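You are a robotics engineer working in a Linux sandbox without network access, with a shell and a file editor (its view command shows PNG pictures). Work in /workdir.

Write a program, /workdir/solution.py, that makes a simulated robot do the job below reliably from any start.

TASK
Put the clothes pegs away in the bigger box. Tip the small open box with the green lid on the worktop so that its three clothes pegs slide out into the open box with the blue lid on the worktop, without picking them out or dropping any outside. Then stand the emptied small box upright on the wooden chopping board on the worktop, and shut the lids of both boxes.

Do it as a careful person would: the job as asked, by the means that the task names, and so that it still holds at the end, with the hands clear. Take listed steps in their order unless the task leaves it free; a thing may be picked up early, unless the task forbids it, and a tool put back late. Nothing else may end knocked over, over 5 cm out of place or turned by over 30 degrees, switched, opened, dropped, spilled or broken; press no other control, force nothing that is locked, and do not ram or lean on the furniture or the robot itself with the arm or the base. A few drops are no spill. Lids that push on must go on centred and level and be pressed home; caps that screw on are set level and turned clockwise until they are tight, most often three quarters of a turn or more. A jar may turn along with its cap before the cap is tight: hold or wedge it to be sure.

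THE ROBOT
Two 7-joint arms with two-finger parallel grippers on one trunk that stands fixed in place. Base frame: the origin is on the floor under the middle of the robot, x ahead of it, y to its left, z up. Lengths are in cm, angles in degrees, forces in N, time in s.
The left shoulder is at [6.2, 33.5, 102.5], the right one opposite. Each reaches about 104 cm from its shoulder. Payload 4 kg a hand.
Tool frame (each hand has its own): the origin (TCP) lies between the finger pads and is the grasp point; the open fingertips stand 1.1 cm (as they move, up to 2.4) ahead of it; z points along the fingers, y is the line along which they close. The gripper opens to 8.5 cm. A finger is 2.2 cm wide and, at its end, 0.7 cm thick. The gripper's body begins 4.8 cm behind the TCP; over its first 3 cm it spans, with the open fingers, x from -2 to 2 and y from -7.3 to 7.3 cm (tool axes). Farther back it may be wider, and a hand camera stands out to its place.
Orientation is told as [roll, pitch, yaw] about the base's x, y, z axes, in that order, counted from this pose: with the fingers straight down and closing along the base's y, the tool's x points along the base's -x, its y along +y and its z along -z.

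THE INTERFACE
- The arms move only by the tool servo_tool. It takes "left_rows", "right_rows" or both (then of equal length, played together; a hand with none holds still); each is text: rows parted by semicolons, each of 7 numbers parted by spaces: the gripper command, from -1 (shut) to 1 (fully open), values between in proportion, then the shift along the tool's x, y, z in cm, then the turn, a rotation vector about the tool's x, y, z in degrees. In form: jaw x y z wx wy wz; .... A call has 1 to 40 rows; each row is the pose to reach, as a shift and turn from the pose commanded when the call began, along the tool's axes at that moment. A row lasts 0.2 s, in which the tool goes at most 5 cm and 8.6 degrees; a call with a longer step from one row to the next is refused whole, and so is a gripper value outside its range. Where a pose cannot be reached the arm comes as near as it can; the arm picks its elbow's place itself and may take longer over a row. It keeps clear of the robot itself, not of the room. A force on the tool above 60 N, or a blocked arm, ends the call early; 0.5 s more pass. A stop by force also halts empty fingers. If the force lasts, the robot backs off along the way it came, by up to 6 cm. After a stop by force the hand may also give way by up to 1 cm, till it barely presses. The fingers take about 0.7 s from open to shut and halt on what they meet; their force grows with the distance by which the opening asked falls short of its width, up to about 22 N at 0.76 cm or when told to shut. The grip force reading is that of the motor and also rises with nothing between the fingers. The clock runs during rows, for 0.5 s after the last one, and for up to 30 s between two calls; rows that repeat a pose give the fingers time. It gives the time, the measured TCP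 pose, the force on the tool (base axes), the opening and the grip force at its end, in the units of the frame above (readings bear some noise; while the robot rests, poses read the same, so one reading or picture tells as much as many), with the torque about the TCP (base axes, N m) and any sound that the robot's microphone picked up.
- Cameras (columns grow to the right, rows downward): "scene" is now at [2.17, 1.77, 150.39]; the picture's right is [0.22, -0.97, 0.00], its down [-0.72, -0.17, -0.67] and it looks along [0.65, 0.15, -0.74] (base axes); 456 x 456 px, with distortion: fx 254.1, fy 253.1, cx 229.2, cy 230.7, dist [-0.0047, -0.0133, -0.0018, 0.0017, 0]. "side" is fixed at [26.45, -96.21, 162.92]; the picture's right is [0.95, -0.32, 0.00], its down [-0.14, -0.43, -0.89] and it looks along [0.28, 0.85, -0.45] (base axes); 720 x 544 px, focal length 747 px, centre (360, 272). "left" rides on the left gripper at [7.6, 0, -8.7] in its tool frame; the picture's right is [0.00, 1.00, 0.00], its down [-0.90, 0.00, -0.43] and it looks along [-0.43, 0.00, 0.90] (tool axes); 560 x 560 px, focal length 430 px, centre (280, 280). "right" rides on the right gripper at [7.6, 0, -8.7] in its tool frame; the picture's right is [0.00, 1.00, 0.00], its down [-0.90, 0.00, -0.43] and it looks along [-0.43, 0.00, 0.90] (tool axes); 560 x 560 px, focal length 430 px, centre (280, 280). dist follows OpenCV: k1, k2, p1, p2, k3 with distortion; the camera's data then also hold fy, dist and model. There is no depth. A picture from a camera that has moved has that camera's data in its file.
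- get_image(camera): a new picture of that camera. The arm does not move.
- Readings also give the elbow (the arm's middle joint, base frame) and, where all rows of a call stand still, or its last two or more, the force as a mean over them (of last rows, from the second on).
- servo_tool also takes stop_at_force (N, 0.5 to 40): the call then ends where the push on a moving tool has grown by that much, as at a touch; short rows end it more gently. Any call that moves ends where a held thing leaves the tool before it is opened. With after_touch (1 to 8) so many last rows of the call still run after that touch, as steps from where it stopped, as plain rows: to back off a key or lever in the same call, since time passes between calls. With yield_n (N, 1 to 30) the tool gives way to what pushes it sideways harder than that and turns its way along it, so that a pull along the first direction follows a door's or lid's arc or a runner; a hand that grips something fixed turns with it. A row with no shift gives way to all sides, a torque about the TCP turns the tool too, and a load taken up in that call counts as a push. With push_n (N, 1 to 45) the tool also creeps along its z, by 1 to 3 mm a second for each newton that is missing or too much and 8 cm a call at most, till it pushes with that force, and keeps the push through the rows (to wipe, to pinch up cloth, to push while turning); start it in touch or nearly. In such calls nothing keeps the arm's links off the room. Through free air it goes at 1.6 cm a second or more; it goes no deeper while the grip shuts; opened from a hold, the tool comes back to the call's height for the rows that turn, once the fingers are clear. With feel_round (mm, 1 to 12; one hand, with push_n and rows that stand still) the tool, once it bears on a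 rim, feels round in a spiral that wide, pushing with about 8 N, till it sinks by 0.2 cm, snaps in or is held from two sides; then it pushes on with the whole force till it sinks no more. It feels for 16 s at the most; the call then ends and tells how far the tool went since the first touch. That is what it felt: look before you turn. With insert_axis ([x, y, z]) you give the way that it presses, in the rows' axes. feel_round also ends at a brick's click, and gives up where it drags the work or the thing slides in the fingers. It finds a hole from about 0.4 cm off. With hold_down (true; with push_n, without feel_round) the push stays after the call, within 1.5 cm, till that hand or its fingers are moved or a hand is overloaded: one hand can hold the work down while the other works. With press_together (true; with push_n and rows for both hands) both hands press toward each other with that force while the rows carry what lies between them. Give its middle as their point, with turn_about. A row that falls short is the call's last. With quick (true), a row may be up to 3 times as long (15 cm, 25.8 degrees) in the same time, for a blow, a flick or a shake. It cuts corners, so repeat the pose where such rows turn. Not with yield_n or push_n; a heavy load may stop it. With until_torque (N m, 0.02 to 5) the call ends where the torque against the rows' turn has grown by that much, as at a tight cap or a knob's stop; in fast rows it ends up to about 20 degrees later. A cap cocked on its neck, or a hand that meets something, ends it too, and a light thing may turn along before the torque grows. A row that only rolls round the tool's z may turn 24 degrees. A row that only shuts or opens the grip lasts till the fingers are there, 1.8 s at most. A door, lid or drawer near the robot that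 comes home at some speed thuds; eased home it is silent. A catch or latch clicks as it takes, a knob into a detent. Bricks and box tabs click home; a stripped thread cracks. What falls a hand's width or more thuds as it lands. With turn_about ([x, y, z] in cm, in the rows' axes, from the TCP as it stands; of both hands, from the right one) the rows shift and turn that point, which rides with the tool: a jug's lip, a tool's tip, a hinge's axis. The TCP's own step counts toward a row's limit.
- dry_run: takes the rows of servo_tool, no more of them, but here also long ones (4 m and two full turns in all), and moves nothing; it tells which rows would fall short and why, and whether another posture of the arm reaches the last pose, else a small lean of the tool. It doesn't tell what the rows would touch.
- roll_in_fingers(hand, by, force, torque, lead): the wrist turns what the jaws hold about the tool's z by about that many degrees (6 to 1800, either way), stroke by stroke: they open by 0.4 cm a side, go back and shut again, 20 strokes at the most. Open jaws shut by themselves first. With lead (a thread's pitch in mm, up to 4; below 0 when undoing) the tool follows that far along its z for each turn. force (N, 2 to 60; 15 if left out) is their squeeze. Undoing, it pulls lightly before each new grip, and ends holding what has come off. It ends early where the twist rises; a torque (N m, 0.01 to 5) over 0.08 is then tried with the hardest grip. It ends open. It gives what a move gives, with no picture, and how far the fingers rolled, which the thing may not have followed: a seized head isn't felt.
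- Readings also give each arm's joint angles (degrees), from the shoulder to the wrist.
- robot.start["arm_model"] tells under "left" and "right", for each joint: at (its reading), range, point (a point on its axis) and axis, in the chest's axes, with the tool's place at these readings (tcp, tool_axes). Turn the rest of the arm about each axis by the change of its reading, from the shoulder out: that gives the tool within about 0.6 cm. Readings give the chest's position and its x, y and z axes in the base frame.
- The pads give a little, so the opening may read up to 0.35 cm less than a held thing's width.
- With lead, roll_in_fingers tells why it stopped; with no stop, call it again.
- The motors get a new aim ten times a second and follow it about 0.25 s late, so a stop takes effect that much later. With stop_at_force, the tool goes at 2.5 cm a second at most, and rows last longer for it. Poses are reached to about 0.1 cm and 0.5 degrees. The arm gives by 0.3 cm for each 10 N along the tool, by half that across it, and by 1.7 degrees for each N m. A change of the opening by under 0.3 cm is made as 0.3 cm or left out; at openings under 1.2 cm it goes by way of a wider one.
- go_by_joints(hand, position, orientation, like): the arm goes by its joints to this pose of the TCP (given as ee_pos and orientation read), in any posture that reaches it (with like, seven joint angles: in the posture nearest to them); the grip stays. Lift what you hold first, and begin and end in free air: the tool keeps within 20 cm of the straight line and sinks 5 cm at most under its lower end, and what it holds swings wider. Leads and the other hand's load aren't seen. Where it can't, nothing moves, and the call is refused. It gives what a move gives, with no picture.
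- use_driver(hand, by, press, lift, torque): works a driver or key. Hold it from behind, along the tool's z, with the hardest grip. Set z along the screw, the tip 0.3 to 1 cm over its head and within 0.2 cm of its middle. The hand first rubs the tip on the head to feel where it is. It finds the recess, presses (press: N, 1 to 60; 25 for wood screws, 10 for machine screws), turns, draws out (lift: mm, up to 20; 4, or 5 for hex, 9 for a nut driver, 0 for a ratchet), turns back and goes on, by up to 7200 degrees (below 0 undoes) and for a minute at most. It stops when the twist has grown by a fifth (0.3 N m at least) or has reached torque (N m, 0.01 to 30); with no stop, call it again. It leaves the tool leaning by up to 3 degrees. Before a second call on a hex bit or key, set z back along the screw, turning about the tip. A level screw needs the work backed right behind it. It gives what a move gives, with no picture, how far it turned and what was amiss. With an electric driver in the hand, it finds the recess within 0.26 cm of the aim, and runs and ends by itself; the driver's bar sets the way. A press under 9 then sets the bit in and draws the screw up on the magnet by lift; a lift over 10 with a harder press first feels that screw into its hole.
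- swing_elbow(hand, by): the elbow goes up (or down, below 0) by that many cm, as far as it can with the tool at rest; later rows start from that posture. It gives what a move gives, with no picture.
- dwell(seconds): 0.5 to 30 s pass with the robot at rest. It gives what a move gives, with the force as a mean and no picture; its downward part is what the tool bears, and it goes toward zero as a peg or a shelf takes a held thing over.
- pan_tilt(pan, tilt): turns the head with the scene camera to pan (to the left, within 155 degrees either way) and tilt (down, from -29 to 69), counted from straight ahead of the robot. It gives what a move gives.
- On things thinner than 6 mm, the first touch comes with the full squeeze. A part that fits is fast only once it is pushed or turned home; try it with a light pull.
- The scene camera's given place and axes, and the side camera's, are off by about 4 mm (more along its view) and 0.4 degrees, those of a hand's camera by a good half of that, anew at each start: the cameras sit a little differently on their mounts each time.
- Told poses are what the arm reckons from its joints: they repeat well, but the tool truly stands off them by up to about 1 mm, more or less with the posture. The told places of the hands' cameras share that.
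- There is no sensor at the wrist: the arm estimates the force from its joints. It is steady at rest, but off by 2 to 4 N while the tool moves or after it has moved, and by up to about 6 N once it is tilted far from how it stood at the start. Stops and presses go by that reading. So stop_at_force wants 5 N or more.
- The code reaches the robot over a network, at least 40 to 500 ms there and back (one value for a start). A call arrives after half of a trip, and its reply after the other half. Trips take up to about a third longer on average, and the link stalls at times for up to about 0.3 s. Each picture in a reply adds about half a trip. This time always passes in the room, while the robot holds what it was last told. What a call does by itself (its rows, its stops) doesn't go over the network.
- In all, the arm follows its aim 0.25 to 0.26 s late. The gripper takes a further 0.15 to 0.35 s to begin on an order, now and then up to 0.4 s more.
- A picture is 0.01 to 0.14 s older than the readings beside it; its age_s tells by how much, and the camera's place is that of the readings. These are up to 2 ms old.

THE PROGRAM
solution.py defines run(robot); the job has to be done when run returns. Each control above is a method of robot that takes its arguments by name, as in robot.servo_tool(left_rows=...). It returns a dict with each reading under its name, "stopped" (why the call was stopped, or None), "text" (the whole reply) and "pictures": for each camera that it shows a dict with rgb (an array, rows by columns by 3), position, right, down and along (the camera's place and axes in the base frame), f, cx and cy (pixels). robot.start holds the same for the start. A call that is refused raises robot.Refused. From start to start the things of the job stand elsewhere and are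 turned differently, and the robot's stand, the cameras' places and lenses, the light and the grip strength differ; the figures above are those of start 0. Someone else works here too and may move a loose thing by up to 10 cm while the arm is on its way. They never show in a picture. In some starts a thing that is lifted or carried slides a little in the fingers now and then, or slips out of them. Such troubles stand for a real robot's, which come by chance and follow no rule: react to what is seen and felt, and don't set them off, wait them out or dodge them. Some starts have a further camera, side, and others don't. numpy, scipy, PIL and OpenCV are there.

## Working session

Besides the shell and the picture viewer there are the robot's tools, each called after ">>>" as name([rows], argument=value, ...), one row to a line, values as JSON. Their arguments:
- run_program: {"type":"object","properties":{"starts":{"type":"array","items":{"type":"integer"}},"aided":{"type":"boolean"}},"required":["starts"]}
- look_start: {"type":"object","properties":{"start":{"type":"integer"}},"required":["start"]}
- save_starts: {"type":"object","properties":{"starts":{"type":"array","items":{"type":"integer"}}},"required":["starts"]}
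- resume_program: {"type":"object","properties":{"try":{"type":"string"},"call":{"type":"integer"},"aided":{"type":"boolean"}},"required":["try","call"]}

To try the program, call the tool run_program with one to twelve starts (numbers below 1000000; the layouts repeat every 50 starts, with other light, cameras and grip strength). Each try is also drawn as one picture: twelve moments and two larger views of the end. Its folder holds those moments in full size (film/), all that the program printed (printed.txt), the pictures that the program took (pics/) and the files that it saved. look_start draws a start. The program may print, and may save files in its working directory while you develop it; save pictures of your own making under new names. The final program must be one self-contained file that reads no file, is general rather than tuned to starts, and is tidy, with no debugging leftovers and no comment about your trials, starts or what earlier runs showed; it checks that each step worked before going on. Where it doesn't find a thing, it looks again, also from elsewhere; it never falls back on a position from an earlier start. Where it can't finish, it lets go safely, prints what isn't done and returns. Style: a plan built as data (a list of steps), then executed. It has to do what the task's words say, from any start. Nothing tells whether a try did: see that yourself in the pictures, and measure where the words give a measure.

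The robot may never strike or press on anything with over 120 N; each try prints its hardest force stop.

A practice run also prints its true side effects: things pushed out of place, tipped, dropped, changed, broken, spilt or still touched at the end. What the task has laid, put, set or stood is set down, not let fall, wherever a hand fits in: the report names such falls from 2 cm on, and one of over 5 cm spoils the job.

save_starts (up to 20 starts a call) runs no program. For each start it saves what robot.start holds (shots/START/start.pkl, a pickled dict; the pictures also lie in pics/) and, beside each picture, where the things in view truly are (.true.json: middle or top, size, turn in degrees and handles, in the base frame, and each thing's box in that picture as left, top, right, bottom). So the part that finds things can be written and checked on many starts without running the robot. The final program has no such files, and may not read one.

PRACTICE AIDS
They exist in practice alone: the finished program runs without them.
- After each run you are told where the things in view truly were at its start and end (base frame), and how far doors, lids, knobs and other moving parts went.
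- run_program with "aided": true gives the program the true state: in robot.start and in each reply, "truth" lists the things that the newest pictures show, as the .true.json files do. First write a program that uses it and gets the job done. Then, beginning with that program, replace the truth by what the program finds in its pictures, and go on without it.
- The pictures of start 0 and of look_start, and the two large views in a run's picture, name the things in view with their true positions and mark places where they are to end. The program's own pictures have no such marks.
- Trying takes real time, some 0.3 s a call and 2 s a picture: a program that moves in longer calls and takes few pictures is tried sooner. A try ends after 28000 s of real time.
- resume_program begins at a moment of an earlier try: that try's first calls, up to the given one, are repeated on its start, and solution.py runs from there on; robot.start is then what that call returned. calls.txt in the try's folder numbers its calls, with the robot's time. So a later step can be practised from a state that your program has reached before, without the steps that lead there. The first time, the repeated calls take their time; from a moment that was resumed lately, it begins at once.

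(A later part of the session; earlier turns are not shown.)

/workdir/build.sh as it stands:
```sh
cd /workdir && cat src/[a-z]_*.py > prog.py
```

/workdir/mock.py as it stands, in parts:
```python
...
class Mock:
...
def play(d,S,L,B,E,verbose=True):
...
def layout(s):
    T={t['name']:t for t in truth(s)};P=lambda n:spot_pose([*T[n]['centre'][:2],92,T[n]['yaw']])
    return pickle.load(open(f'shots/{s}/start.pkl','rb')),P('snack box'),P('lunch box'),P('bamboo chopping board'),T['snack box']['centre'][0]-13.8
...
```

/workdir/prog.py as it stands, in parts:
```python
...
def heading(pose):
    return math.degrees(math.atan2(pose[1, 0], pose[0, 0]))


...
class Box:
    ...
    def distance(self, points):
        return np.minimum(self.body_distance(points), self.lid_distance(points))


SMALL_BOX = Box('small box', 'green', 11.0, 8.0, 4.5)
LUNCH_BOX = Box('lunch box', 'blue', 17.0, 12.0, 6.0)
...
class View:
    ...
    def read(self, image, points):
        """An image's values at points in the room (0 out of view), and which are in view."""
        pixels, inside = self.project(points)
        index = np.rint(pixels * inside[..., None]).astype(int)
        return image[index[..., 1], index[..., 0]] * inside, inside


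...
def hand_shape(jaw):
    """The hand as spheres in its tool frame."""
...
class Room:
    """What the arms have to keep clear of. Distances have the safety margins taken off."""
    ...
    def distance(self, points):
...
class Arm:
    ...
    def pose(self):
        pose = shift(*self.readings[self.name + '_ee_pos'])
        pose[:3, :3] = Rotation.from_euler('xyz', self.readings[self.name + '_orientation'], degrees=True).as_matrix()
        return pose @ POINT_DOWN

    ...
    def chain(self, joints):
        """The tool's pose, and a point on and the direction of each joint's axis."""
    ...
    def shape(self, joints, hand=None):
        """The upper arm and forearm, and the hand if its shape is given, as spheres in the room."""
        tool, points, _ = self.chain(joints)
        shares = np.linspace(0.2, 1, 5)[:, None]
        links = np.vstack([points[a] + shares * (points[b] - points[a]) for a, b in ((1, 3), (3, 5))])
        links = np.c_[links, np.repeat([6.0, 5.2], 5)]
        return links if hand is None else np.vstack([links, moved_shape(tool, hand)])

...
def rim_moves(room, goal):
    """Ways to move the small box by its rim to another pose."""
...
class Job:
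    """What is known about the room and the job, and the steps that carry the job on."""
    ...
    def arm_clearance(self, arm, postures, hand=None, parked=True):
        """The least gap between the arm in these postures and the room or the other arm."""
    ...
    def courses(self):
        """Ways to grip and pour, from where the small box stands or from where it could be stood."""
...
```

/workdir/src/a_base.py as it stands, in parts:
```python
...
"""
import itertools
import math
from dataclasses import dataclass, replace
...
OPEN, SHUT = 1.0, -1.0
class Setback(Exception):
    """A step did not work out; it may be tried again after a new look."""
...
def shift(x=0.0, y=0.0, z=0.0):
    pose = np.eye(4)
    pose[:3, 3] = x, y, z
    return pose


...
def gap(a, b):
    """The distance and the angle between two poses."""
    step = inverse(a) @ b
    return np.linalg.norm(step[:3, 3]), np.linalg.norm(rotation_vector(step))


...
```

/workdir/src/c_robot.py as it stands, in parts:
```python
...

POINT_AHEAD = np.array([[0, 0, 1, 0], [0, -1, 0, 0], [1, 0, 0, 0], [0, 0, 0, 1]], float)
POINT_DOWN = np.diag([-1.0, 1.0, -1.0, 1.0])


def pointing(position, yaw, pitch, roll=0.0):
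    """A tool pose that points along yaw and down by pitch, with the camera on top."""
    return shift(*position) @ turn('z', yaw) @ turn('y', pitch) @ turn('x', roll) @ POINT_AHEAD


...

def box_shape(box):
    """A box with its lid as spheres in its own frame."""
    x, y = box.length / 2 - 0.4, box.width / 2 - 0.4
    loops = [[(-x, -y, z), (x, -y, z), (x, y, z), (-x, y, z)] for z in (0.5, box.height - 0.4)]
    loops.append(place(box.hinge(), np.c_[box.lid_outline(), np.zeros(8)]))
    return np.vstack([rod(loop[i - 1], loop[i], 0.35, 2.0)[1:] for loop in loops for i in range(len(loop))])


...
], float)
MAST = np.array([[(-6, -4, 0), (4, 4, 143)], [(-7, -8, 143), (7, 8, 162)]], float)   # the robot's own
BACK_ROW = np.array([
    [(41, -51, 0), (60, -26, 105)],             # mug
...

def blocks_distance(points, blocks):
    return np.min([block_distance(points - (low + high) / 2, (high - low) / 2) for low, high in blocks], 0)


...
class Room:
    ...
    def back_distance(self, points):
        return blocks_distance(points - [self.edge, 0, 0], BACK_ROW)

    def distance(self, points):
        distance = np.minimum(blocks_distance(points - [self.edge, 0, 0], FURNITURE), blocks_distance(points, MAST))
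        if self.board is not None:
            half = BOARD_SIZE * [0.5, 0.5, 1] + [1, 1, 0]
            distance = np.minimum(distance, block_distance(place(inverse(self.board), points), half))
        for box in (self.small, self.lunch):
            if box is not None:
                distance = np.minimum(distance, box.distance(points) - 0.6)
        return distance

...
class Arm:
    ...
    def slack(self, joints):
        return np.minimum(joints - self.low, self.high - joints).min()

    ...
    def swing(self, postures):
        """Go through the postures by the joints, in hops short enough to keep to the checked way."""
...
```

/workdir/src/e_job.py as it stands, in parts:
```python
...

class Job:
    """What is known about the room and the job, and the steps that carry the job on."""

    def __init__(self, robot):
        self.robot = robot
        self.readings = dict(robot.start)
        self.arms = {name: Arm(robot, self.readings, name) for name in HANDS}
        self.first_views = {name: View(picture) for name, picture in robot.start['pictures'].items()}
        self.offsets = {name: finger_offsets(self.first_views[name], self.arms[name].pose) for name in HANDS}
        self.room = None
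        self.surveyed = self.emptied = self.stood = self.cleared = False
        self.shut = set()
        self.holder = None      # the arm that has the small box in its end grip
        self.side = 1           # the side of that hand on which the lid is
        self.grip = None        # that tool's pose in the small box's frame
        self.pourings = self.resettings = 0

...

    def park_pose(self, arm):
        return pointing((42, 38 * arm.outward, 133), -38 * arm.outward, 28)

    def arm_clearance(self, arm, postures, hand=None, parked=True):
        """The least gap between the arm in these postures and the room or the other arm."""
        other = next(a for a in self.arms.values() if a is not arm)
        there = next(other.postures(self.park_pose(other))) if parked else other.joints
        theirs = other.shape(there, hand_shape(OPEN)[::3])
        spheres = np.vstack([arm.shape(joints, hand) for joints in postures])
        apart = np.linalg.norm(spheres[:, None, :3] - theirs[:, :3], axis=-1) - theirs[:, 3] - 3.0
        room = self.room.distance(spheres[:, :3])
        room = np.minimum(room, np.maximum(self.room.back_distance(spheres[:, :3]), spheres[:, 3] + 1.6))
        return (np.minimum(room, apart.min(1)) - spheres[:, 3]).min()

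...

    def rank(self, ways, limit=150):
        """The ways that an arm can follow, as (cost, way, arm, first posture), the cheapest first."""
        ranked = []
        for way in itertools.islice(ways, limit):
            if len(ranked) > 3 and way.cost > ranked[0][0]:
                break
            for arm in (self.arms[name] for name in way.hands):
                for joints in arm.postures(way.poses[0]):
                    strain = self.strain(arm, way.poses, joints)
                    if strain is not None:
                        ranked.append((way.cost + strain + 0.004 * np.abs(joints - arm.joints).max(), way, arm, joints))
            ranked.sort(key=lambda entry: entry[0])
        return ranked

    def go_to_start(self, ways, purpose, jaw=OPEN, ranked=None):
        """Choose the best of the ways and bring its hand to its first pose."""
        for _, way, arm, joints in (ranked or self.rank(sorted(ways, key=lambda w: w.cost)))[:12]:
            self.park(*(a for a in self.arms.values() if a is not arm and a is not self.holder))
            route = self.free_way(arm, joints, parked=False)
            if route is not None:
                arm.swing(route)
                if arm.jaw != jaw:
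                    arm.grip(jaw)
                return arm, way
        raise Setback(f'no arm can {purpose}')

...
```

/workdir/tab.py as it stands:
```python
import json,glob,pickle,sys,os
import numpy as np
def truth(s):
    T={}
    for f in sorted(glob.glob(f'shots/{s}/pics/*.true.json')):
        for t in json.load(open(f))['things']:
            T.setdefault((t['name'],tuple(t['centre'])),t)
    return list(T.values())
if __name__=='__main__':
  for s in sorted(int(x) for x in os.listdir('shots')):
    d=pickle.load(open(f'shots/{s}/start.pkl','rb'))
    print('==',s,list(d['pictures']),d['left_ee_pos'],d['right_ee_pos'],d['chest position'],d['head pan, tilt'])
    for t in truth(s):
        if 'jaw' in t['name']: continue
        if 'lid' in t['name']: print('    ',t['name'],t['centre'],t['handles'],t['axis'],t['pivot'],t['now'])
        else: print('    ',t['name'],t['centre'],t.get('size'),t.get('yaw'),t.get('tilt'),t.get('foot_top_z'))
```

```bash
cd /workdir && cat > dbg.py <<'E'
from mock import *
orig=Job.free_way;n=[0]
def fw(s,arm,goal,parked=True):
    w=orig(s,arm,goal,parked)
    if w is None and n[0]<3:
        n[0]+=1;hand=hand_shape(arm.jaw)[::2];print('FAIL',arm.name,arm.joints,goal,arm.pose[:3,3],arm.chain(goal)[0][:3,3])
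        for q in np.linspace(arm.joints,goal,9):
            S=arm.shape(q,hand);dd=s.room.distance(S[:,:3])-S[:,3];i=dd.argmin()
            print('    ',round(s.arm_clearance(arm,[q],hand,parked),1),round(dd[i],1),i,S[i],arm.chain(q)[0][:3,3])
    return w
Job.free_way=fw
for s in sys.argv[1:]: n[0]=2;print(play(*layout(int(s)))[1][:200])
E
python dbg.py 0 1 2 4
```

```text
FAIL right [  52.6   54.8  -45.3   73.2  109.2   77.  -109.3] [-25.9  -8.6  25.   91.6 121.6 -92.  -95.9] [ 49.3  29.7 103.3] [ 42. -38. 133.]
     3.8 3.8 38 [ 51.3  25.3 103.7   0.5] [ 49.3  29.7 103.3]
     2.4 2.4 27 [ 61.8  22.4 108.4   0.5] [ 59.7  26.7 109.3]
     8.0 8.0 22 [ 65.   23.8 114.7   0.5] [ 68.   19.9 115.1]
     3.7 3.7 17 [ 63.1   1.5 130.2   2.1] [ 73.3  10.1 119.9]
     -0.6 -0.6 17 [ 65.2 -10.2 134.5   2.1] [ 74.9  -1.7 123.6]
     -2.4 -2.4 18 [ 65.6 -17.2 136.4   2. ] [ 72.2 -14.2 126.5]
     1.5 1.5 43 [ 63.1 -34.5 133.6   0.9] [ 65.3 -25.5 128.8]
     6.4 6.4 38 [ 58.4 -37.1 131.6   0.5] [ 54.8 -33.9 131. ]
     16.2 16.2 41 [ 43.9 -44.8 135.2   0.9] [ 42. -38. 133.]
7s n39 move:l c1.8 y0 p90 h4 | grip:r c4.2 y-0 p23 h6 | POUR (-1, -20) c4.2 z7.6 s20 | put 0.0
     shut the small box: the right arm has no clear way back
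     while letting go: the right arm has no 
FAIL left [-56.7  -7.    0.   90.9 -62.5  97.   86.8] [  79.7   39.3    0.    91.8 -123.2  -91.9   43.2] [ 42.   38.  133.1] [ 38.3  -0.2 102.2]
     8.8 8.8 33 [ 44.6  42.1 134.1   0.5] [ 42.   38.  133.1]
     -1.3 -1.3 36 [ 54.2  44.4 136.4   0.9] [ 54.3  36.6 134.6]
     -6.1 -6.1 18 [ 57.8  37.4 143.1   2. ] [ 64.8  32.4 134.3]
     -7.0 -7.0 17 [ 59.5  30.  140.9   2.1] [ 72.4  25.7 130.8]
     -1.5 -1.5 17 [ 63.3  20.8 135.4   2.1] [ 75.5  17.3 124.2]
     2.2 5.4 17 [ 62.1  10.6 128.5   2.1] [ 73.    8.9 115.7]
     3.5 3.5 20 [ 53.5   0.3 110.2   1.3] [ 64.8   2.4 107.7]
     0.0 0.0 15 [ 47.7  -4.1 106.7   2.4] [ 52.5  -0.6 102.7]
     1.8 1.8 4 [ 11.3   6.8 135.    6. ] [ 38.3  -0.2 102.2]
14s n24 move:r c1.4 y180 p90 h4
     take the small box: no arm can grip the small box
     Not done: take the small box; tip the pegs into the lunch box; stand the small box on the board; shut the sm
27s n7 
     take the small box: no arm can move the small box by its rim
     Not done: take the small box; tip the pegs into the lunch box; stand the small box on the board; shut the small box; shut
FAIL right [-56.6  -6.9   0.   90.9 -62.4  96.9  86.8] [ 42.6  33.8 -50.  123.1 -86.7 -90.5  34.8] [ 42.  -38.  133.1] [ 41.   -0.  102.2]
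     11.5 11.5 41 [ 43.9 -44.7 135.2   0.9] [ 42.  -38.  133.1]
     5.6 5.6 41 [ 54.  -42.1 131.5   0.9] [ 52.7 -34.9 130. ]
     0.9 0.9 18 [ 55.8 -33.8 135.7   2. ] [ 60.8 -29.  125.6]
     2.8 2.8 16 [ 55.9 -27.6 131.9   2.1] [ 65.3 -21.3 119.7]
     3.9 3.9 21 [ 54.7 -17.7 114.9   1.3] [ 65.5 -13.5 113.1]
     -1.4 -1.4 31 [ 57.6 -14.4 107.6   0.9] [ 61.9  -6.9 106.8]
     2.7 2.7 24 [ 52.4   3.3 105.1   0.8] [ 55.7  -2.6 102.3]
     0.1 0.1 35 [ 45.9   5.6 103.5   0.8] [ 48.3  -0.7 100.6]
     3.4 3.4 9 [ 12.6  -0.  114.3   5.2] [ 41.   -0.  102.2]
26s n6 
     take the small box: no arm can grip the small box
     Not done: take the small box; tip the pegs into the lunch box; stand the small box on the board; shut the small box; shut the lunch 
```

```bash
cd /workdir && python - <<'E'
s=open('src/e_job.py').read()
a=s.index("    def arm_clearance(");b=s.index("    def rank(")
s=s[:a]+'''    def arm_gaps(self, arm, postures, hand=None, others=None):
        """For each posture, the least gap between the arm and the room or the other arm."""
        other = next(a for a in self.arms.values() if a is not arm)
        theirs = other.shape(other.joints if others is None else others, SLIM_HAND)
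        spheres = np.stack([arm.shape(joints, hand) for joints in postures])
        points, radii = spheres[..., :3], spheres[..., 3]
        apart = (np.linalg.norm(points[..., None, :] - theirs[:, :3], axis=-1) - theirs[:, 3]).min(-1) - 3.0
        back = np.maximum(self.room.back_distance(points), radii + 1.6)
        gaps = (np.min([self.room.distance(points), apart, back], 0) - radii).min(1)
        if hand is not None:
            folded = np.linalg.norm(points[:, 10:, None] - points[:, None, :4], axis=-1).min(2) - radii[:, 10:] - 8.0
            gaps = np.minimum(gaps, folded.min(1))
        return gaps

    def strain(self, arm, poses, joints):
        """How hard it is for the arm to follow the poses from this posture; None if it cannot."""
        path = arm.track(poses, joints)
        other = next(a for a in self.arms.values() if a is not arm)
        if path is None or self.arm_gaps(arm, [*path[::3], path[-1]], others=self.parks[other.name][0]).min() < 0.5:
            return None
        return 0.15 * max(0, 25 - arm.slack(path)) + 0.04 * max(0, 25 - np.abs(path[:, 5]).min())

    def free_way(self, arm, goal):
        """Postures through which the empty hand swings clear of everything to the goal, or None."""
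        hand, start = hand_shape(arm.jaw)[::2], arm.joints
        stops = [start, goal, *self.parks[arm.name]]
        for end, (back, up) in itertools.product((start, goal), ((0, 10), (10, 2), (10, 12), (22, 12))):
            tool = arm.chain(end)[0]
            track = arm.track([tool, shift(-back, 0, up) @ tool], end)
            stops += [] if track is None else [track[-1]]
        low, high = np.minimum(start, goal) - 20, np.maximum(start, goal) + 20
        low[:4], high[:4] = (-60, -20, -40, 70), (90, 30, 20, 125)
        stops += list(np.random.default_rng(0).uniform(np.maximum(low, arm.low + 8), np.minimum(high, arm.high - 8), (150, 7)))
        gaps = self.arm_gaps(arm, stops, hand)
        margins = np.minimum(3.0, gaps - 0.3)
        margins[2:][gaps[2:] < 1.5] = np.inf
        stops = np.array(stops)
        lengths = np.linalg.norm((stops[:, None] - stops) * [1, 1, 0.6, 1, 0.5, 0.7, 0.25], axis=-1) + 10
        queue, reached = [(0.0, 0.0, [0])], set()
        for _ in range(1500):
            if not queue:
                break
            _, length, way = heapq.heappop(queue)
            last = way[-1]
            if last in reached:
                continue
            if last:
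                line = np.linspace(*stops[way[-2:]], 3 + int(lengths[way[-2], last] / 6))
                needed = np.minimum(3.0, np.linspace(*margins[way[-2:]], len(line)))
                if (self.arm_gaps(arm, line, hand) < needed).any():
                    continue
            if last == 1:
                return list(stops[way[1:]])
            reached.add(last)
            for stop in np.flatnonzero(np.isfinite(margins)):
                so_far = length + lengths[last, stop]
                heapq.heappush(queue, (so_far + 1.5 * lengths[stop, 1] * (stop != 1), so_far, [*way, stop]))
        return None

    def park(self, *arms):
        for arm in arms:
            if gap(arm.pose, park_pose(arm))[0] < 3:
                continue
            postures = sorted(self.parks[arm.name], key=lambda joints: np.abs(joints - arm.joints).sum())
            way = next(filter(None, (self.free_way(arm, joints) for joints in postures[:2])), None)
            if way is None:
                raise Setback(f'the {arm.name} arm has no clear way back')
            arm.swing(way)

'''+s[b:]
s=s.replace("self.free_way(arm, joints, parked=False)","self.free_way(arm, joints)")
s=s.replace('''    def park_pose(self, arm):
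        return pointing((42, 38 * arm.outward, 133), -38 * arm.outward, 28)

''','')
s=s.replace("        self.room = None\n","        self.parks = {name: list(arm.postures(park_pose(arm))) for name, arm in self.arms.items()}\n        self.room = None\n")
s=s.replace("class Job:",'''def park_pose(arm):
    """Out of the way, with the hand's camera looking over the worktop."""
    return pointing((42, 38 * arm.outward, 133), -38 * arm.outward, 28)


class Job:''')
open('src/e_job.py','w').write(s)
s=open('src/c_robot.py').read()
s=s.replace("def box_shape(","SLIM_HAND = hand_shape(OPEN)[::3]\n\n\ndef box_shape(")
s=s.replace("MAST = np.array([[(-6, -4, 0), (4, 4, 143)], [(-7, -8, 143), (7, 8, 162)]], float)   # the robot's own\n","")
s=s.replace("def blocks_distance(",'''# The robot's own stand, mast and head, and the bounds of the room that it has, in the base frame.
STAND = np.array([
    [(-30, -60, 0), (20, 60, 92)],
    [(-6, -4, 0), (4, 4, 143)],
    [(-7, -8, 143), (7, 8, 162)],
    [(-200, -200, 0), (-25, 200, 300)],
    [(-200, -200, 0), (200, -88, 300)],
    [(-200, 88, 0), (200, 200, 300)],
], float)


def blocks_distance(''').replace("blocks_distance(points, MAST)","blocks_distance(points, STAND)")
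s=s.replace("], float)\n\n\n# The robot's","], float)\n# The robot's")
open('src/c_robot.py','w').write(s)
s=open('src/a_base.py').read()
s=s.replace("import itertools\n","import heapq\nimport itertools\n")
open('src/a_base.py','w').write(s)
E
sh build.sh; timeout 550 python mock.py 0 1 2 3 4 5
```

```text
0 8s n72 move:l c1.8 y180 p90 h4 | grip:r c4.2 y-0 p23 h6 | POUR (-1, -20) c4.2 z7.6 s20 | put 0.0 | green:r c0.5 y26 p23 h1 | green:l c0.0 y-45 p62 h6 | blue:r c1.0 y0 p50 h4
1 7s n77 move:r c1.4 y180 p90 h4 | grip:l c4.1 y35 p23 h11 | POUR (-1, -10) c4.1 z7.6 s20 | put 1.2 | green:r c0.5 y86 p23 h9 | green:l c0.0 y-45 p62 h5 | blue:r c0.0 y45 p62 h1
2 27s n7 
     take the small box: no arm can move the small box by its rim
     Not done: take the small box; tip the pegs into the lunch box; stand the small box on the board; shut the small box; shut the lunch box; take the hands away and check.
3 29s n6 
     take the small box: no arm can move the small box by its rim
     Not done: take the small box; tip the pegs into the lunch box; stand the small box on the board; shut the small box; shut the lunch box; take the hands away and check.
4 6s n60 grip:r c9.1 y0 p23 h7 | POUR (1, 30) c9.1 z9.5 s30 | put 0.3 | green:l c1.2 y-6 p52 h7 | green:l c0.0 y60 p62 h2 | blue:r c0.5 y15 p50 h3
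5 9s n71 move:r c0.0 y180 p90 h4 | grip:r c4.7 y0 p23 h5 | POUR (1, -50) c18.3 z17.9 s30 | put 0.0 | green:l c1.2 y-21 p52 h7 | green:l c0.0 y45 p62 h2 | blue:r c0.0 y75 p76 h2
```

```bash
cd /workdir && cat > dbg.py <<'E'
from mock import *
d,S,L,B,E=layout(int(sys.argv[1]))
r=Mock(d);job=Job(r);r.job=job;job.room=Room(E,B,replace(SMALL_BOX,pose=S),replace(LUNCH_BOX,pose=L));room=job.room
job.park(*job.arms.values())
def why(w):
    print('way',w.cost,[p[:3,3] for p in w.poses[:8]])
    for a in job.arms.values():
        for q in a.postures(w.poses[0]):
            k=next((k for k in range(2,len(w.poses)+1) if a.track(w.poses[:k],q) is None),None)
            tr=a.track(w.poses[:k-1] if k else w.poses,q)
            if abs(q[2]+25)<1: print('   ',a.name,q,k,len(w.poses),tr[-1],round(job.arm_gaps(a,tr).min(),1))
rk=job.rank(job.courses());w=rk[0][1];print(rk[0][0],w.detail[0],w.detail[1][:3,3],heading(w.detail[1]))
for x in rim_moves(room,w.detail[1]): why(x)
why(next(job.courses()))
E
python dbg.py 3; python dbg.py 2
```

```text
15.682688082208054 1 [50.2  0.  92. ] 0.0
way 8.771390960832786 [array([ 39.3,   0. , 102.2]), array([40.8,  0. , 95.5]), array([47.3,  0. , 94.2]), array([ 47.3,   0. , 115.2]), array([ 54.4,  -7.7, 115.2]), array([ 61.9, -15.1, 115.2]), array([ 61.9, -15.1, 111.2]), array([ 61.9, -15.1, 111.2])]
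    right [ 62.4  26.1 -25.  124.1 -92.8 -77.2  33.8] 6 16 [ 27.3  -0.1  -3.2 123.2 -27.5 -11.1  24.9] 1.6
    right [  62.4   26.1  -25.   124.1   87.2   77.2 -146.2] 6 16 [  27.3   -0.1   -3.4  123.1  151.8   11.2 -154.5] 1.6
    left [ 62.4  26.  -25.  124.1 -92.8 -77.2  33.8] 6 16 [  58.8   40.8  -16.3   64.  -103.5  -92.7   74.2] 1.6
    left [  62.4   26.   -25.   124.1   87.2   77.2 -146.2] 6 16 [  58.8   40.8  -16.3   63.9   76.5   92.8 -105.6] 1.6
12.74621544975998 -1 [47.2 -6.  92. ] 145.0
way 1.45 [array([ 47. ,  -8.9, 104. ]), array([47. , -8.9, 97. ]), array([ 47. ,  -8.9, 100. ]), array([ 49.3,  -8.4, 100. ]), array([ 50.8,  -6.7, 100. ]), array([ 50.8,  -4.5, 100. ]), array([ 49.4,  -2.8, 100. ]), array([49.4, -2.8, 97. ])]
    right [ 14.7  25.6 -25.   77.2  10.7  79.5 -39.5] None 9 [  8.4  41.5 -57.8  64.3  34.1  90.4  86.9] -0.8
    left [  35.8   42.3  -25.    48.7 -163.5  -91.7  125.6] 5 9 [  36.8   43.9  -16.9   51.3 -168.3  -86.1   93.8] 1.5
    left [ 35.8  42.3 -25.   48.7  16.5  91.7 -54.4] 7 9 [  39.    40.3   -1.7   56.3    1.1   83.4 -149.2] 0.6
way 2.15 [array([ 47. ,  -8.9, 104. ]), array([47. , -8.9, 97. ]), array([ 47. ,  -8.9, 100. ]), array([ 44.8,  -8.3, 100. ]), array([ 43.4,  -6.5, 100. ]), array([ 43.4,  -4.3, 100. ]), array([ 44.8,  -2.6, 100. ]), array([ 47.1,  -2. , 100. ])]
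    right [ 14.7  25.6 -25.   77.2  10.7  79.5 -39.5] 7 11 [  35.8   24.3   -2.2   84.     0.9   71.7 -145.6] 1.6
    left [  35.8   42.3  -25.    48.7 -163.5  -91.7  125.6] 5 11 [  31.5   41.3  -33.3   60.7 -158.6  -83.4  155.5] 1.6
    left [ 35.8  42.3 -25.   48.7  16.5  91.7 -54.4] None 11 [ 14.5  51.6 -73.1  54.9  49.6  99.8 147.9] -0.8
way 1.45 [array([ 47. ,  -8.9, 104. ]), array([47. , -8.9, 97. ]), array([ 47. ,  -8.9, 100. ]), array([ 49.3,  -8.4, 100. ]), array([ 50.8,  -6.7, 100. ]), array([ 50.8,  -4.5, 100. ]), array([ 49.4,  -2.8, 100. ]), array([49.4, -2.8, 97. ])]
    right [ 14.8  25.6 -25.   77.2  10.7  79.5 140.4] 4 9 [ 14.6  27.1 -24.7  82.4  11.5  72.9 139.7] 1.6
    left [  35.9   42.3  -25.    48.5 -163.5  -91.9  -54.3] 5 9 [  36.8   43.9  -16.9   51.3 -168.3  -86.2  -86.2] 1.5
    left [ 35.9  42.3 -25.   48.5  16.5  91.9 125.7] None 9 [42.4 36.2  6.4 56.6 -3.8 87.4 -2. ] -0.8
way 2.15 [array([ 47. ,  -8.9, 104. ]), array([47. , -8.9, 97. ]), array([ 47. ,  -8.9, 100. ]), array([ 44.8,  -8.3, 100. ]), array([ 43.4,  -6.5, 100. ]), array([ 43.4,  -4.3, 100. ]), array([ 44.8,  -2.6, 100. ]), array([ 47.1,  -2. , 100. ])]
    right [ 14.8  25.6 -25.   77.2  10.7  79.5 140.4] None 11 [ 46.9  31.6  22.7  66.3 -11.7  84.3 -61. ] -0.8
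    left [  35.9   42.3  -25.    48.5 -163.5  -91.9  -54.3] None 11 [  14.5   51.6  -73.1   55.  -130.5  -99.8  147.8] -0.8
    left [ 35.9  42.3 -25.   48.5  16.5  91.9 125.7] 5 11 [ 31.5  41.4 -33.3  60.6  21.5  83.5 155.5] 1.6
way 10.448417334336142 [array([ 39.3,  -6. , 102.2]), array([40.8, -6. , 95.5]), array([47.3, -6. , 94.2]), array([ 47.3,  -6. , 115.2]), array([ 70.5, -30.4, 115.2]), array([ 70.5, -30.4, 111.4]), array([ 70.5, -30.4, 111.4]), array([ 70.7, -31. , 109.6])]
    right [ 59.6  20.6 -25.  134.3 -90.9 -74.2  28.9] None 15 [ 59.5  70.   84.9 128.   11.5 -67.9  59.2] 1.9
    right [  59.6   20.6  -25.   134.3   89.1   74.2 -151.1] 5 15 [  46.3    5.6  -19.7  117.5   83.3   59.1 -115.6] 1.9
    left [ 64.9  31.5 -25.  113.4 -93.8 -79.9  38.9] 5 15 [ 54.1  20.6 -23.8  99.4 -97.7 -71.8  66.6] 1.9
    left [  64.9   31.5  -25.   113.4   86.2   79.9 -141.1] 5 15 [  54.1   20.6  -23.8   99.2   82.3   71.8 -113.2] 1.9
```

```bash
cd /workdir; ls; cat build.sh; cat src/a_base.py src/b_vision.py
```

```text
build.sh
cal.py
dbg.py
dev.py
dims.py
exp2.py
fc.py
fc2.py
geo.py
kin.py
mine
mock.py
mont.py
ov.py
pics
pr.sh
prog.py
runs
shots
solution.py
src
start0
t1.py
t2.py
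t3.py
t4.py
t5.py
tab.py
tab2.py
te.py
tk.py
tv.py
vis.py
wb.py
x1.py
cd /workdir && cat src/[a-z]_*.py > prog.py
"""Tip the clothes pegs into the lunch box, stand the small box on the board, shut both lids.

Lengths are in cm and angles in degrees. Poses are 4 x 4 matrices in the robot's base frame.
A box's frame lies at the middle of its underside, x along its length and y toward its hinge.
"""
import heapq
import itertools
import math
from dataclasses import dataclass, replace

import cv2
import numpy as np
from scipy.ndimage import map_coordinates
from scipy.optimize import least_squares
from scipy.spatial.transform import Rotation

HANDS = ('right', 'left')
WORKTOP = 92.0
BOARD_SIZE = np.array([40.0, 30.0, 1.3])
BOARD_TOP = WORKTOP + BOARD_SIZE[2]
LID_OPEN = 115.0
LID_ANGLES = (0.0, 18.0, 36.0, 55.0, 75.0, 95.0, LID_OPEN)
LID_THICKNESS = 0.36
OPEN, SHUT = 1.0, -1.0


class Setback(Exception):
    """A step did not work out; it may be tried again after a new look."""


# ---------------------------------------------------------------- geometry

def shift(x=0.0, y=0.0, z=0.0):
    pose = np.eye(4)
    pose[:3, 3] = x, y, z
    return pose


def turn(axis, angle):
    """A turn about the x, y or z axis."""
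    i, j = {'x': (1, 2), 'y': (2, 0), 'z': (0, 1)}[axis]
    pose = np.eye(4)
    pose[i, i] = pose[j, j] = math.cos(math.radians(angle))
    pose[j, i] = math.sin(math.radians(angle))
    pose[i, j] = -pose[j, i]
    return pose


def inverse(pose):
    return np.linalg.inv(pose)


def place(pose, points):
    return np.asarray(points, float) @ pose[:3, :3].T + pose[:3, 3]


def rotation_vector(pose):
    return np.degrees(cv2.Rodrigues(np.ascontiguousarray(pose[:3, :3]))[0].ravel())


def from_vectors(position, rotation=(0.0, 0.0, 0.0)):
    pose = shift(*position)
    pose[:3, :3] = cv2.Rodrigues(np.radians(np.asarray(rotation, float)))[0]
    return pose


def gap(a, b):
    """The distance and the angle between two poses."""
    step = inverse(a) @ b
    return np.linalg.norm(step[:3, 3]), np.linalg.norm(rotation_vector(step))


def heading(pose):
    return math.degrees(math.atan2(pose[1, 0], pose[0, 0]))


def wrap(angle):
    return (angle + 180.0) % 360.0 - 180.0


def ramp(value, low, high):
    return np.clip((value - low) / (high - low), 0.0, 1.0)


def grid(*axes):
    return np.stack(np.meshgrid(*axes, indexing='ij'), -1).reshape(-1, len(axes)).astype(float)


def block_distance(points, half):
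    """Signed distance from a block of these half sizes around the origin."""
    over = np.abs(points) - half
    return np.sqrt((np.maximum(over, 0.0) ** 2).sum(-1)) + np.minimum(over.max(-1), 0.0)


def between(poses, step=3.0, swing=7.0):
    """The poses, with more between them so that no step is longer than these limits."""
    dense = [poses[0]]
    for a, b in zip(poses, poses[1:]):
        move = inverse(a) @ b
        along, about = move[:3, 3], rotation_vector(move)
        count = max(1, math.ceil(max(np.linalg.norm(along) / step, np.linalg.norm(about) / swing)))
        dense += [a @ from_vectors(along * i / count, about * i / count) for i in range(1, count + 1)]
    return dense


# ---------------------------------------------------------------- the things of the job

@dataclass(frozen=True)
class Box:
    name: str
    colour: str
    length: float
    width: float
    height: float
    pose: np.ndarray = None
    lid: float = LID_OPEN

    @property
    def position(self):
        return self.pose[:3, 3]

    def hinge(self, angle=None):
        """The lid's frame in the box's: x along the hinge, y across the lid, z out of its top."""
        angle = self.lid if angle is None else angle
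        return shift(0, self.width / 2, self.height + 0.2) @ turn('z', 180) @ turn('x', angle) @ shift(z=0.12)

    def lid_outline(self):
        x, y, tab = self.length / 2 - 0.1, self.width - 0.1, 0.18 * self.length
        return np.array([(-x, 0.1), (x, 0.1), (x, y), (tab, y), (tab, y + 1.0),
                         (-tab, y + 1.0), (-tab, y), (-x, y)])

    def lid_points(self):
        return grid(np.linspace(-0.44, 0.44, 7) * self.length, np.linspace(0.09, 0.91, 5) * self.width, [0])

    def side_distance(self, points):
        """Signed distance from the box's outline seen from above, for points in its frame."""
        return block_distance(points[..., :2], np.array([self.length, self.width]) / 2 - 1.2) - 1.2

    def body_distance(self, points):
        local = place(inverse(self.pose), points)
        side, z = self.side_distance(local), local[..., 2]
        wall = np.hypot(np.maximum(np.abs(side + 0.15) - 0.15, 0), np.maximum(z - self.height, 0))
        return np.minimum(wall, np.hypot(np.maximum(side, 0), np.maximum(z - 0.3, 0)))

    def lid_distance(self, points):
        local = place(inverse(self.pose @ self.hinge() @ shift(y=self.width / 2)), points)
        plate = block_distance(local, np.array([self.length, self.width, LID_THICKNESS]) / 2)
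        tab = block_distance(local, np.array([0.18 * self.length, self.width / 2 + 0.9, LID_THICKNESS / 2]))
        return np.minimum(plate, tab)

    def distance(self, points):
        return np.minimum(self.body_distance(points), self.lid_distance(points))


SMALL_BOX = Box('small box', 'green', 11.0, 8.0, 4.5)
LUNCH_BOX = Box('lunch box', 'blue', 17.0, 12.0, 6.0)


# ---------------------------------------------------------------- seeing

class View:
    """A picture with its camera, and how much each pixel looks like each thing.

    Colours are judged against the worktop's tint, which takes out the camera's colour cast.
    """

    def __init__(self, picture, tint=None, sideways=None):
        self.axes = np.array([picture['right'], picture['down'], picture['along']], float)
        self.origin = np.array(picture['position'], float) + (sideways or 0.0) * self.axes[0]
        self.doubt = ([0.4, 0.4, 0.6], 0.007) if sideways is None else ([0.03, 0.2, 0.2], 0.003)
        self.focal = np.array([picture['f'], picture.get('fy', picture['f'])], float)
        self.centre = np.array([picture['cx'], picture['cy']], float) - 0.5
        self.dist = picture.get('dist')
        self.rgb = np.asarray(picture['rgb'], np.float32)
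        self.size = np.array(self.rgb.shape[1::-1])
        log = np.log(cv2.GaussianBlur(self.rgb, (0, 0), 0.8) + 6.0)
        red, blue = log[..., 0] - log[..., 1], log[..., 2] - log[..., 1]
        if tint is None:
            worktop = grid(np.arange(45, 75), np.arange(-35, 15), [WORKTOP])
            worktop = worktop[self.project(worktop)[1]]
            tint = [np.median(self.read(c, worktop)[0]) for c in (red, blue)] if len(worktop) else [0.0, -0.2]
        self.tint = tint
        red, blue = red - tint[0], blue - tint[1]
        self.light = log.mean(-1)
        self.colour = {
            'green': np.minimum(ramp(-red, 0.1, 0.22), ramp(-blue, 0.05, 0.25)),
            'blue': ramp(blue - red, 0.2, 0.38),
            'wood': np.minimum(ramp(red, 0.12, 0.22), ramp(-blue, 0.03, 0.15)) * ramp(-red, -0.9, -0.7),
            'peg': ramp(np.maximum(np.abs(blue - red), red), 0.85, 1.0),
        }
        # Greys say little: they may be glare, or the robot in front. The worktop's tint speaks against.
        against = 1 - 0.9 * ramp(blue - red, 0.03, 0.11)
        self.evidence = {name: match - (1 - match) * against for name, match in self.colour.items()}

    def project(self, points):
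        """The pixels of points, and whether each lies in the picture."""
        local = (points - self.origin) @ self.axes.T
        flat = local[..., :2] / np.maximum(local[..., 2:], 0.1)
        inside = (local[..., 2] > 1.0) & (np.abs(flat).max(-1) < 1.3)
        if self.dist is not None:
            k1, k2, p1, p2, k3 = self.dist
            x, y = np.moveaxis(np.clip(flat, -1.3, 1.3), -1, 0)
            r = x * x + y * y
            gain = 1 + r * (k1 + r * (k2 + r * k3))
            flat = np.stack([x * gain + 2 * p1 * x * y + p2 * (r + 2 * x * x),
                             y * gain + 2 * p2 * x * y + p1 * (r + 2 * y * y)], -1)
        pixels = flat * self.focal + self.centre
        return pixels, inside & (pixels >= 0).all(-1) & (pixels <= self.size - 1).all(-1)

    def read(self, image, points):
        """An image's values at points in the room (0 out of view), and which are in view."""
        pixels, inside = self.project(points)
        index = np.rint(pixels * inside[..., None]).astype(int)
        return image[index[..., 1], index[..., 0]] * inside, inside


def sample(image, pixels):
    return map_coordinates(image, [pixels[..., 1], pixels[..., 0]], order=1, mode='nearest')


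def finger_offsets(view, tool):
    """How far a hand's camera sits to the right of its told place, by the open fingertips."""
    offsets = np.arange(-24, 24.1, 0.5)
    errors = []
    for side in (-1, 1):
        edge = place(tool, grid(np.linspace(-0.7, 0.3, 9), [4.25 * side], [0.9]))
        inward = view.project(edge)[0][:, None] - side * offsets[:, None] * [1, 0]
        light = sample(view.light, inward)
        rise = light[:, 4:] - light[:, :-4] - 0.5 * (light[:, :-4] - light.min(1)[:, None])
        errors.append(offsets[2:-2][rise.argmax(1)] * ((edge - view.origin) @ view.axes[2]) / view.focal[0])
    left, right = errors
    return list((right - left)[np.abs(left + right) < 0.7] / 2)


def plate_scores(views, colour, points, around, normal, spots):
    """How well a flat patch fits the views at each (x, y, z, yaw): the colour on it and not around it."""
    cos, sin = np.cos(np.radians(spots[:, 3:])), np.sin(np.radians(spots[:, 3:]))

    def turned(p):
        return np.stack([cos * p[:, 0] - sin * p[:, 1], sin * p[:, 0] + cos * p[:, 1], 0 * cos + p[:, 2]], -1)

    points, around = (turned(p) + spots[:, None, :3] for p in (points, around))
    normals, score = turned(normal[None])[:, 0], 0.0
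    for view in views:
        ray = points.mean(1) - view.origin
        square = np.abs((ray * normals).sum(1)) / np.linalg.norm(ray, axis=1)
        score = (score + (square + 0.05) * view.read(view.evidence[colour], points)[0].mean(1)
                 - square * view.read(view.colour[colour], around)[0].mean(1))
    return score


def best_spot(score, spots, step, swing, keep=6):
    """The spot that scores best, climbing in ever finer steps from the best few."""
    around = grid([-1, 0, 1], [-1, 0, 1], [0], [-1, 0, 1]) * [step, step, 0, swing]
    values = score(spots)
    spots = spots[np.argsort(-values)[:keep]]
    for scale in (0.6, 0.6, 0.4, 0.4, 0.25, 0.25, 0.12, 0.12):
        trials = spots[:, None] + around * scale
        values = score(trials.reshape(-1, 4)).reshape(len(spots), -1)
        spots, values = trials[np.arange(len(spots)), values.argmax(1)], values.max(1)
    return spots[values.argmax()], values.max()


def spot_pose(spot):
    return shift(*spot[:3]) @ turn('z', spot[3])


def coverage(views, colour, points):
    """The largest share of these points that one of the views shows in this colour."""
    return max(view.read(view.colour[colour], points)[0].mean() for view in views)


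def lid_edges(view, box, reach):
    """Points of the lid's outline (lid frame), with the pixels and normals of the edges seen there."""
    lid = box.pose @ box.hinge()
    eye = place(inverse(lid), view.origin)
    corners = box.lid_outline()
    points, ahead = [], []
    for a, b in zip(corners, np.roll(corners, -1, 0)):
        length = np.linalg.norm(b - a)
        along = (b - a) / length
        shows_rim = (eye[:2] - a) @ [along[1], -along[0]] > 0
        face = np.sign(eye[2]) * LID_THICKNESS / 2 * (-1 if shows_rim else 1)
        for distance in np.arange(0.5, length - 0.4, 0.4):
            points.append([*(a + along * distance), face])
            ahead.append([*along, 0])
    points = np.array(points)
    pixels, inside = view.project(place(lid, points))
    tangent = view.project(place(lid, points + 0.1 * np.array(ahead)))[0] - pixels
    normals = np.sign(eye[2]) * tangent[:, ::-1] * [-1, 1] / (np.linalg.norm(tangent, axis=1)[:, None] + 1e-9)
    span = max(3.0, reach * view.focal[0] / np.linalg.norm(eye))
    offsets = np.arange(-span - 2, span + 2.01, 0.5)
    lines = pixels[:, None] + offsets[:, None] * normals[:, None]
    match = sample(view.colour[box.colour], lines)
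    index = np.cumsum(match - 0.5, 1).argmax(1)
    found = pixels + offsets[index, None] * normals
    across = found[:, None] + np.arange(-3.25, 3.3, 0.5)[:, None] * normals[:, None]
    match = sample(view.colour[box.colour], across)
    colours = np.stack([sample(view.rgb[..., c], across) for c in range(3)], -1)
    contrast = colours[:, :2].mean(1) - colours[:, -2:].mean(1)
    share = ((colours - colours[:, -2:].mean(1)[:, None]) * contrast[:, None]).sum(-1)
    share = np.clip(share / ((contrast ** 2).sum(-1)[:, None] + 1e-9), 0, 1)
    found += (0.5 * share.sum(1) - 3.5)[:, None] * normals
    good = (inside & (np.abs(offsets[index]) <= span) & (match[:, 2] > 0.5) & (match[:, -2] < 0.5)
            & (found > 4).all(1) & (found < view.size - 5).all(1))
    return points[good], found[good], normals[good]


def fit_lid(views, box, moved, spreads, reaches=(1.5, 0.8, 0.4)):
    """Lay the lid's outline on its edges in the views.

    moved(values) gives the box changed by values of about the size of spreads. Each view may be
    a little out of line. Returns the box and the number of edge points that agree with it.
    """
    count = len(spreads)
    slack = [view.doubt[0] + view.doubt[1] * np.linalg.norm(view.origin - box.position) for view in views]
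    scale = np.concatenate([spreads, *slack])
    values = np.zeros(len(scale))
    for reach in reaches:
        edges = [lid_edges(view, moved(values[:count] * scale[:count]), reach) for view in views]

        def errors(trial):
            sized = trial * scale
            changed = moved(sized[:count])
            lid = changed.pose @ changed.hinge()
            return np.concatenate([
                ((view.project(place(lid, points) + offset @ view.axes)[0] - found) * normals).sum(1)
                for view, offset, (points, found, normals) in zip(views, sized[count:].reshape(-1, 3), edges)])

        def softened(trial):
            error = errors(trial)
            return np.r_[np.sign(error) * np.sqrt(np.log1p(error ** 2)), trial]

        values = least_squares(softened, values, max_nfev=25).x
    return moved(values[:count] * scale[:count]), int((np.abs(errors(values)) < 1.5).sum())


def fit_standing(views, box, lid_spread=1.0):
    def moved(v):
        return replace(box, pose=shift(*v[:3]) @ box.pose @ turn('z', v[3]), lid=box.lid + v[4])
    return fit_lid(views, box, moved, [3.0, 3.0, 0.05, 15.0, lid_spread])


def find_box(views, box, level, angles, near, edge):
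    """The box standing at this level with its lid at about one of the angles; None if not seen well."""
    if near is None:
        spots = grid(edge + np.arange(0, 54, 2.5), np.arange(-60, 65, 2.5), [level], np.arange(0, 360, 20))
    else:
        x, y = near[:2, 3]
        offsets = np.arange(-12, 13, 2)
        spots = grid(x + offsets, y + offsets, [level], heading(near) + np.arange(-45, 46, 15))
    beside = grid([-0.68, 0.68], [0.25, 0.6, 0.95], [0]) * [box.length, box.width, 0]
    beside = np.vstack([beside, grid([-0.35 * box.length, 0.35 * box.length], [1.25 * box.width], [0])])
    found = []
    for angle in angles:
        hinge = box.hinge(angle)
        points, around = place(hinge, box.lid_points()), place(hinge, beside)

        def score(trials, subset=slice(None)):
            return plate_scores(views, box.colour, points[subset], around, hinge[:3, 2], trials)

        likely = spots[np.argsort(-score(spots, [6, 8, 17, 26, 28]))[:1500]]
        found.append((*best_spot(score, likely, 2.5, 20.0), angle))
    spot, value, angle = max(found, key=lambda f: f[1])
    rough = replace(box, pose=spot_pose(spot), lid=angle)
    box, support = fit_standing(views, rough, 1.0 if len(angles) == 1 else 10.0)
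    shown = coverage(views, box.colour, place(box.pose @ box.hinge(), box.lid_points()))
    if value < 0.15 or support < 30 or shown < 0.6:
        return None
    return replace(box, pose=shift(z=level - box.position[2]) @ box.pose)


def peg_share(views, box):
    """The largest share of a box's floor that a view shows in a peg's strong colour."""
    floor = grid(np.linspace(-1, 1, 40) * (box.length / 2 - 0.7), np.linspace(-1, 1, 30) * (box.width / 2 - 0.6), [1.0])
    return coverage(views, 'peg', place(box.pose, floor))


def find_edge(views):
    """The x of the worktop's front edge: the last sharp line, going in, that runs across the views."""
    xs, ys = np.arange(24, 52, 0.25), np.arange(-35, 16, 1.0)
    lines = []
    for view in views:
        light, inside = view.read(view.light, grid(xs, ys, [WORKTOP]).reshape(len(xs), len(ys), 3))
        inside = inside.all(0)
        if inside.sum() >= 15:
            change = np.abs(np.median((light[3:] - light[:-3])[:, inside], axis=1))
            lines += list(xs[1:-2][change > 0.1][-1:])
    return float(np.median(lines)) if lines else None


def find_board(views):
    points = grid(np.linspace(-0.48, 0.48, 13) * BOARD_SIZE[0], np.linspace(-0.48, 0.48, 10) * BOARD_SIZE[1], [0])
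    points[:, 2] = BOARD_SIZE[2]
    around = grid([-0.6, 0.6], [-0.62, 0, 0.62], [0]) * BOARD_SIZE
    spots = grid(np.arange(35, 90, 5), np.arange(-60, 70, 5), [WORKTOP], np.arange(0, 180, 15))
    spot, _ = best_spot(lambda s: plate_scores(views, 'wood', points, around, np.eye(3)[2], s), spots, 5.0, 15.0)
    pose = spot_pose(spot)
    return pose if coverage(views, 'wood', place(pose, points)) > 0.55 else None
```

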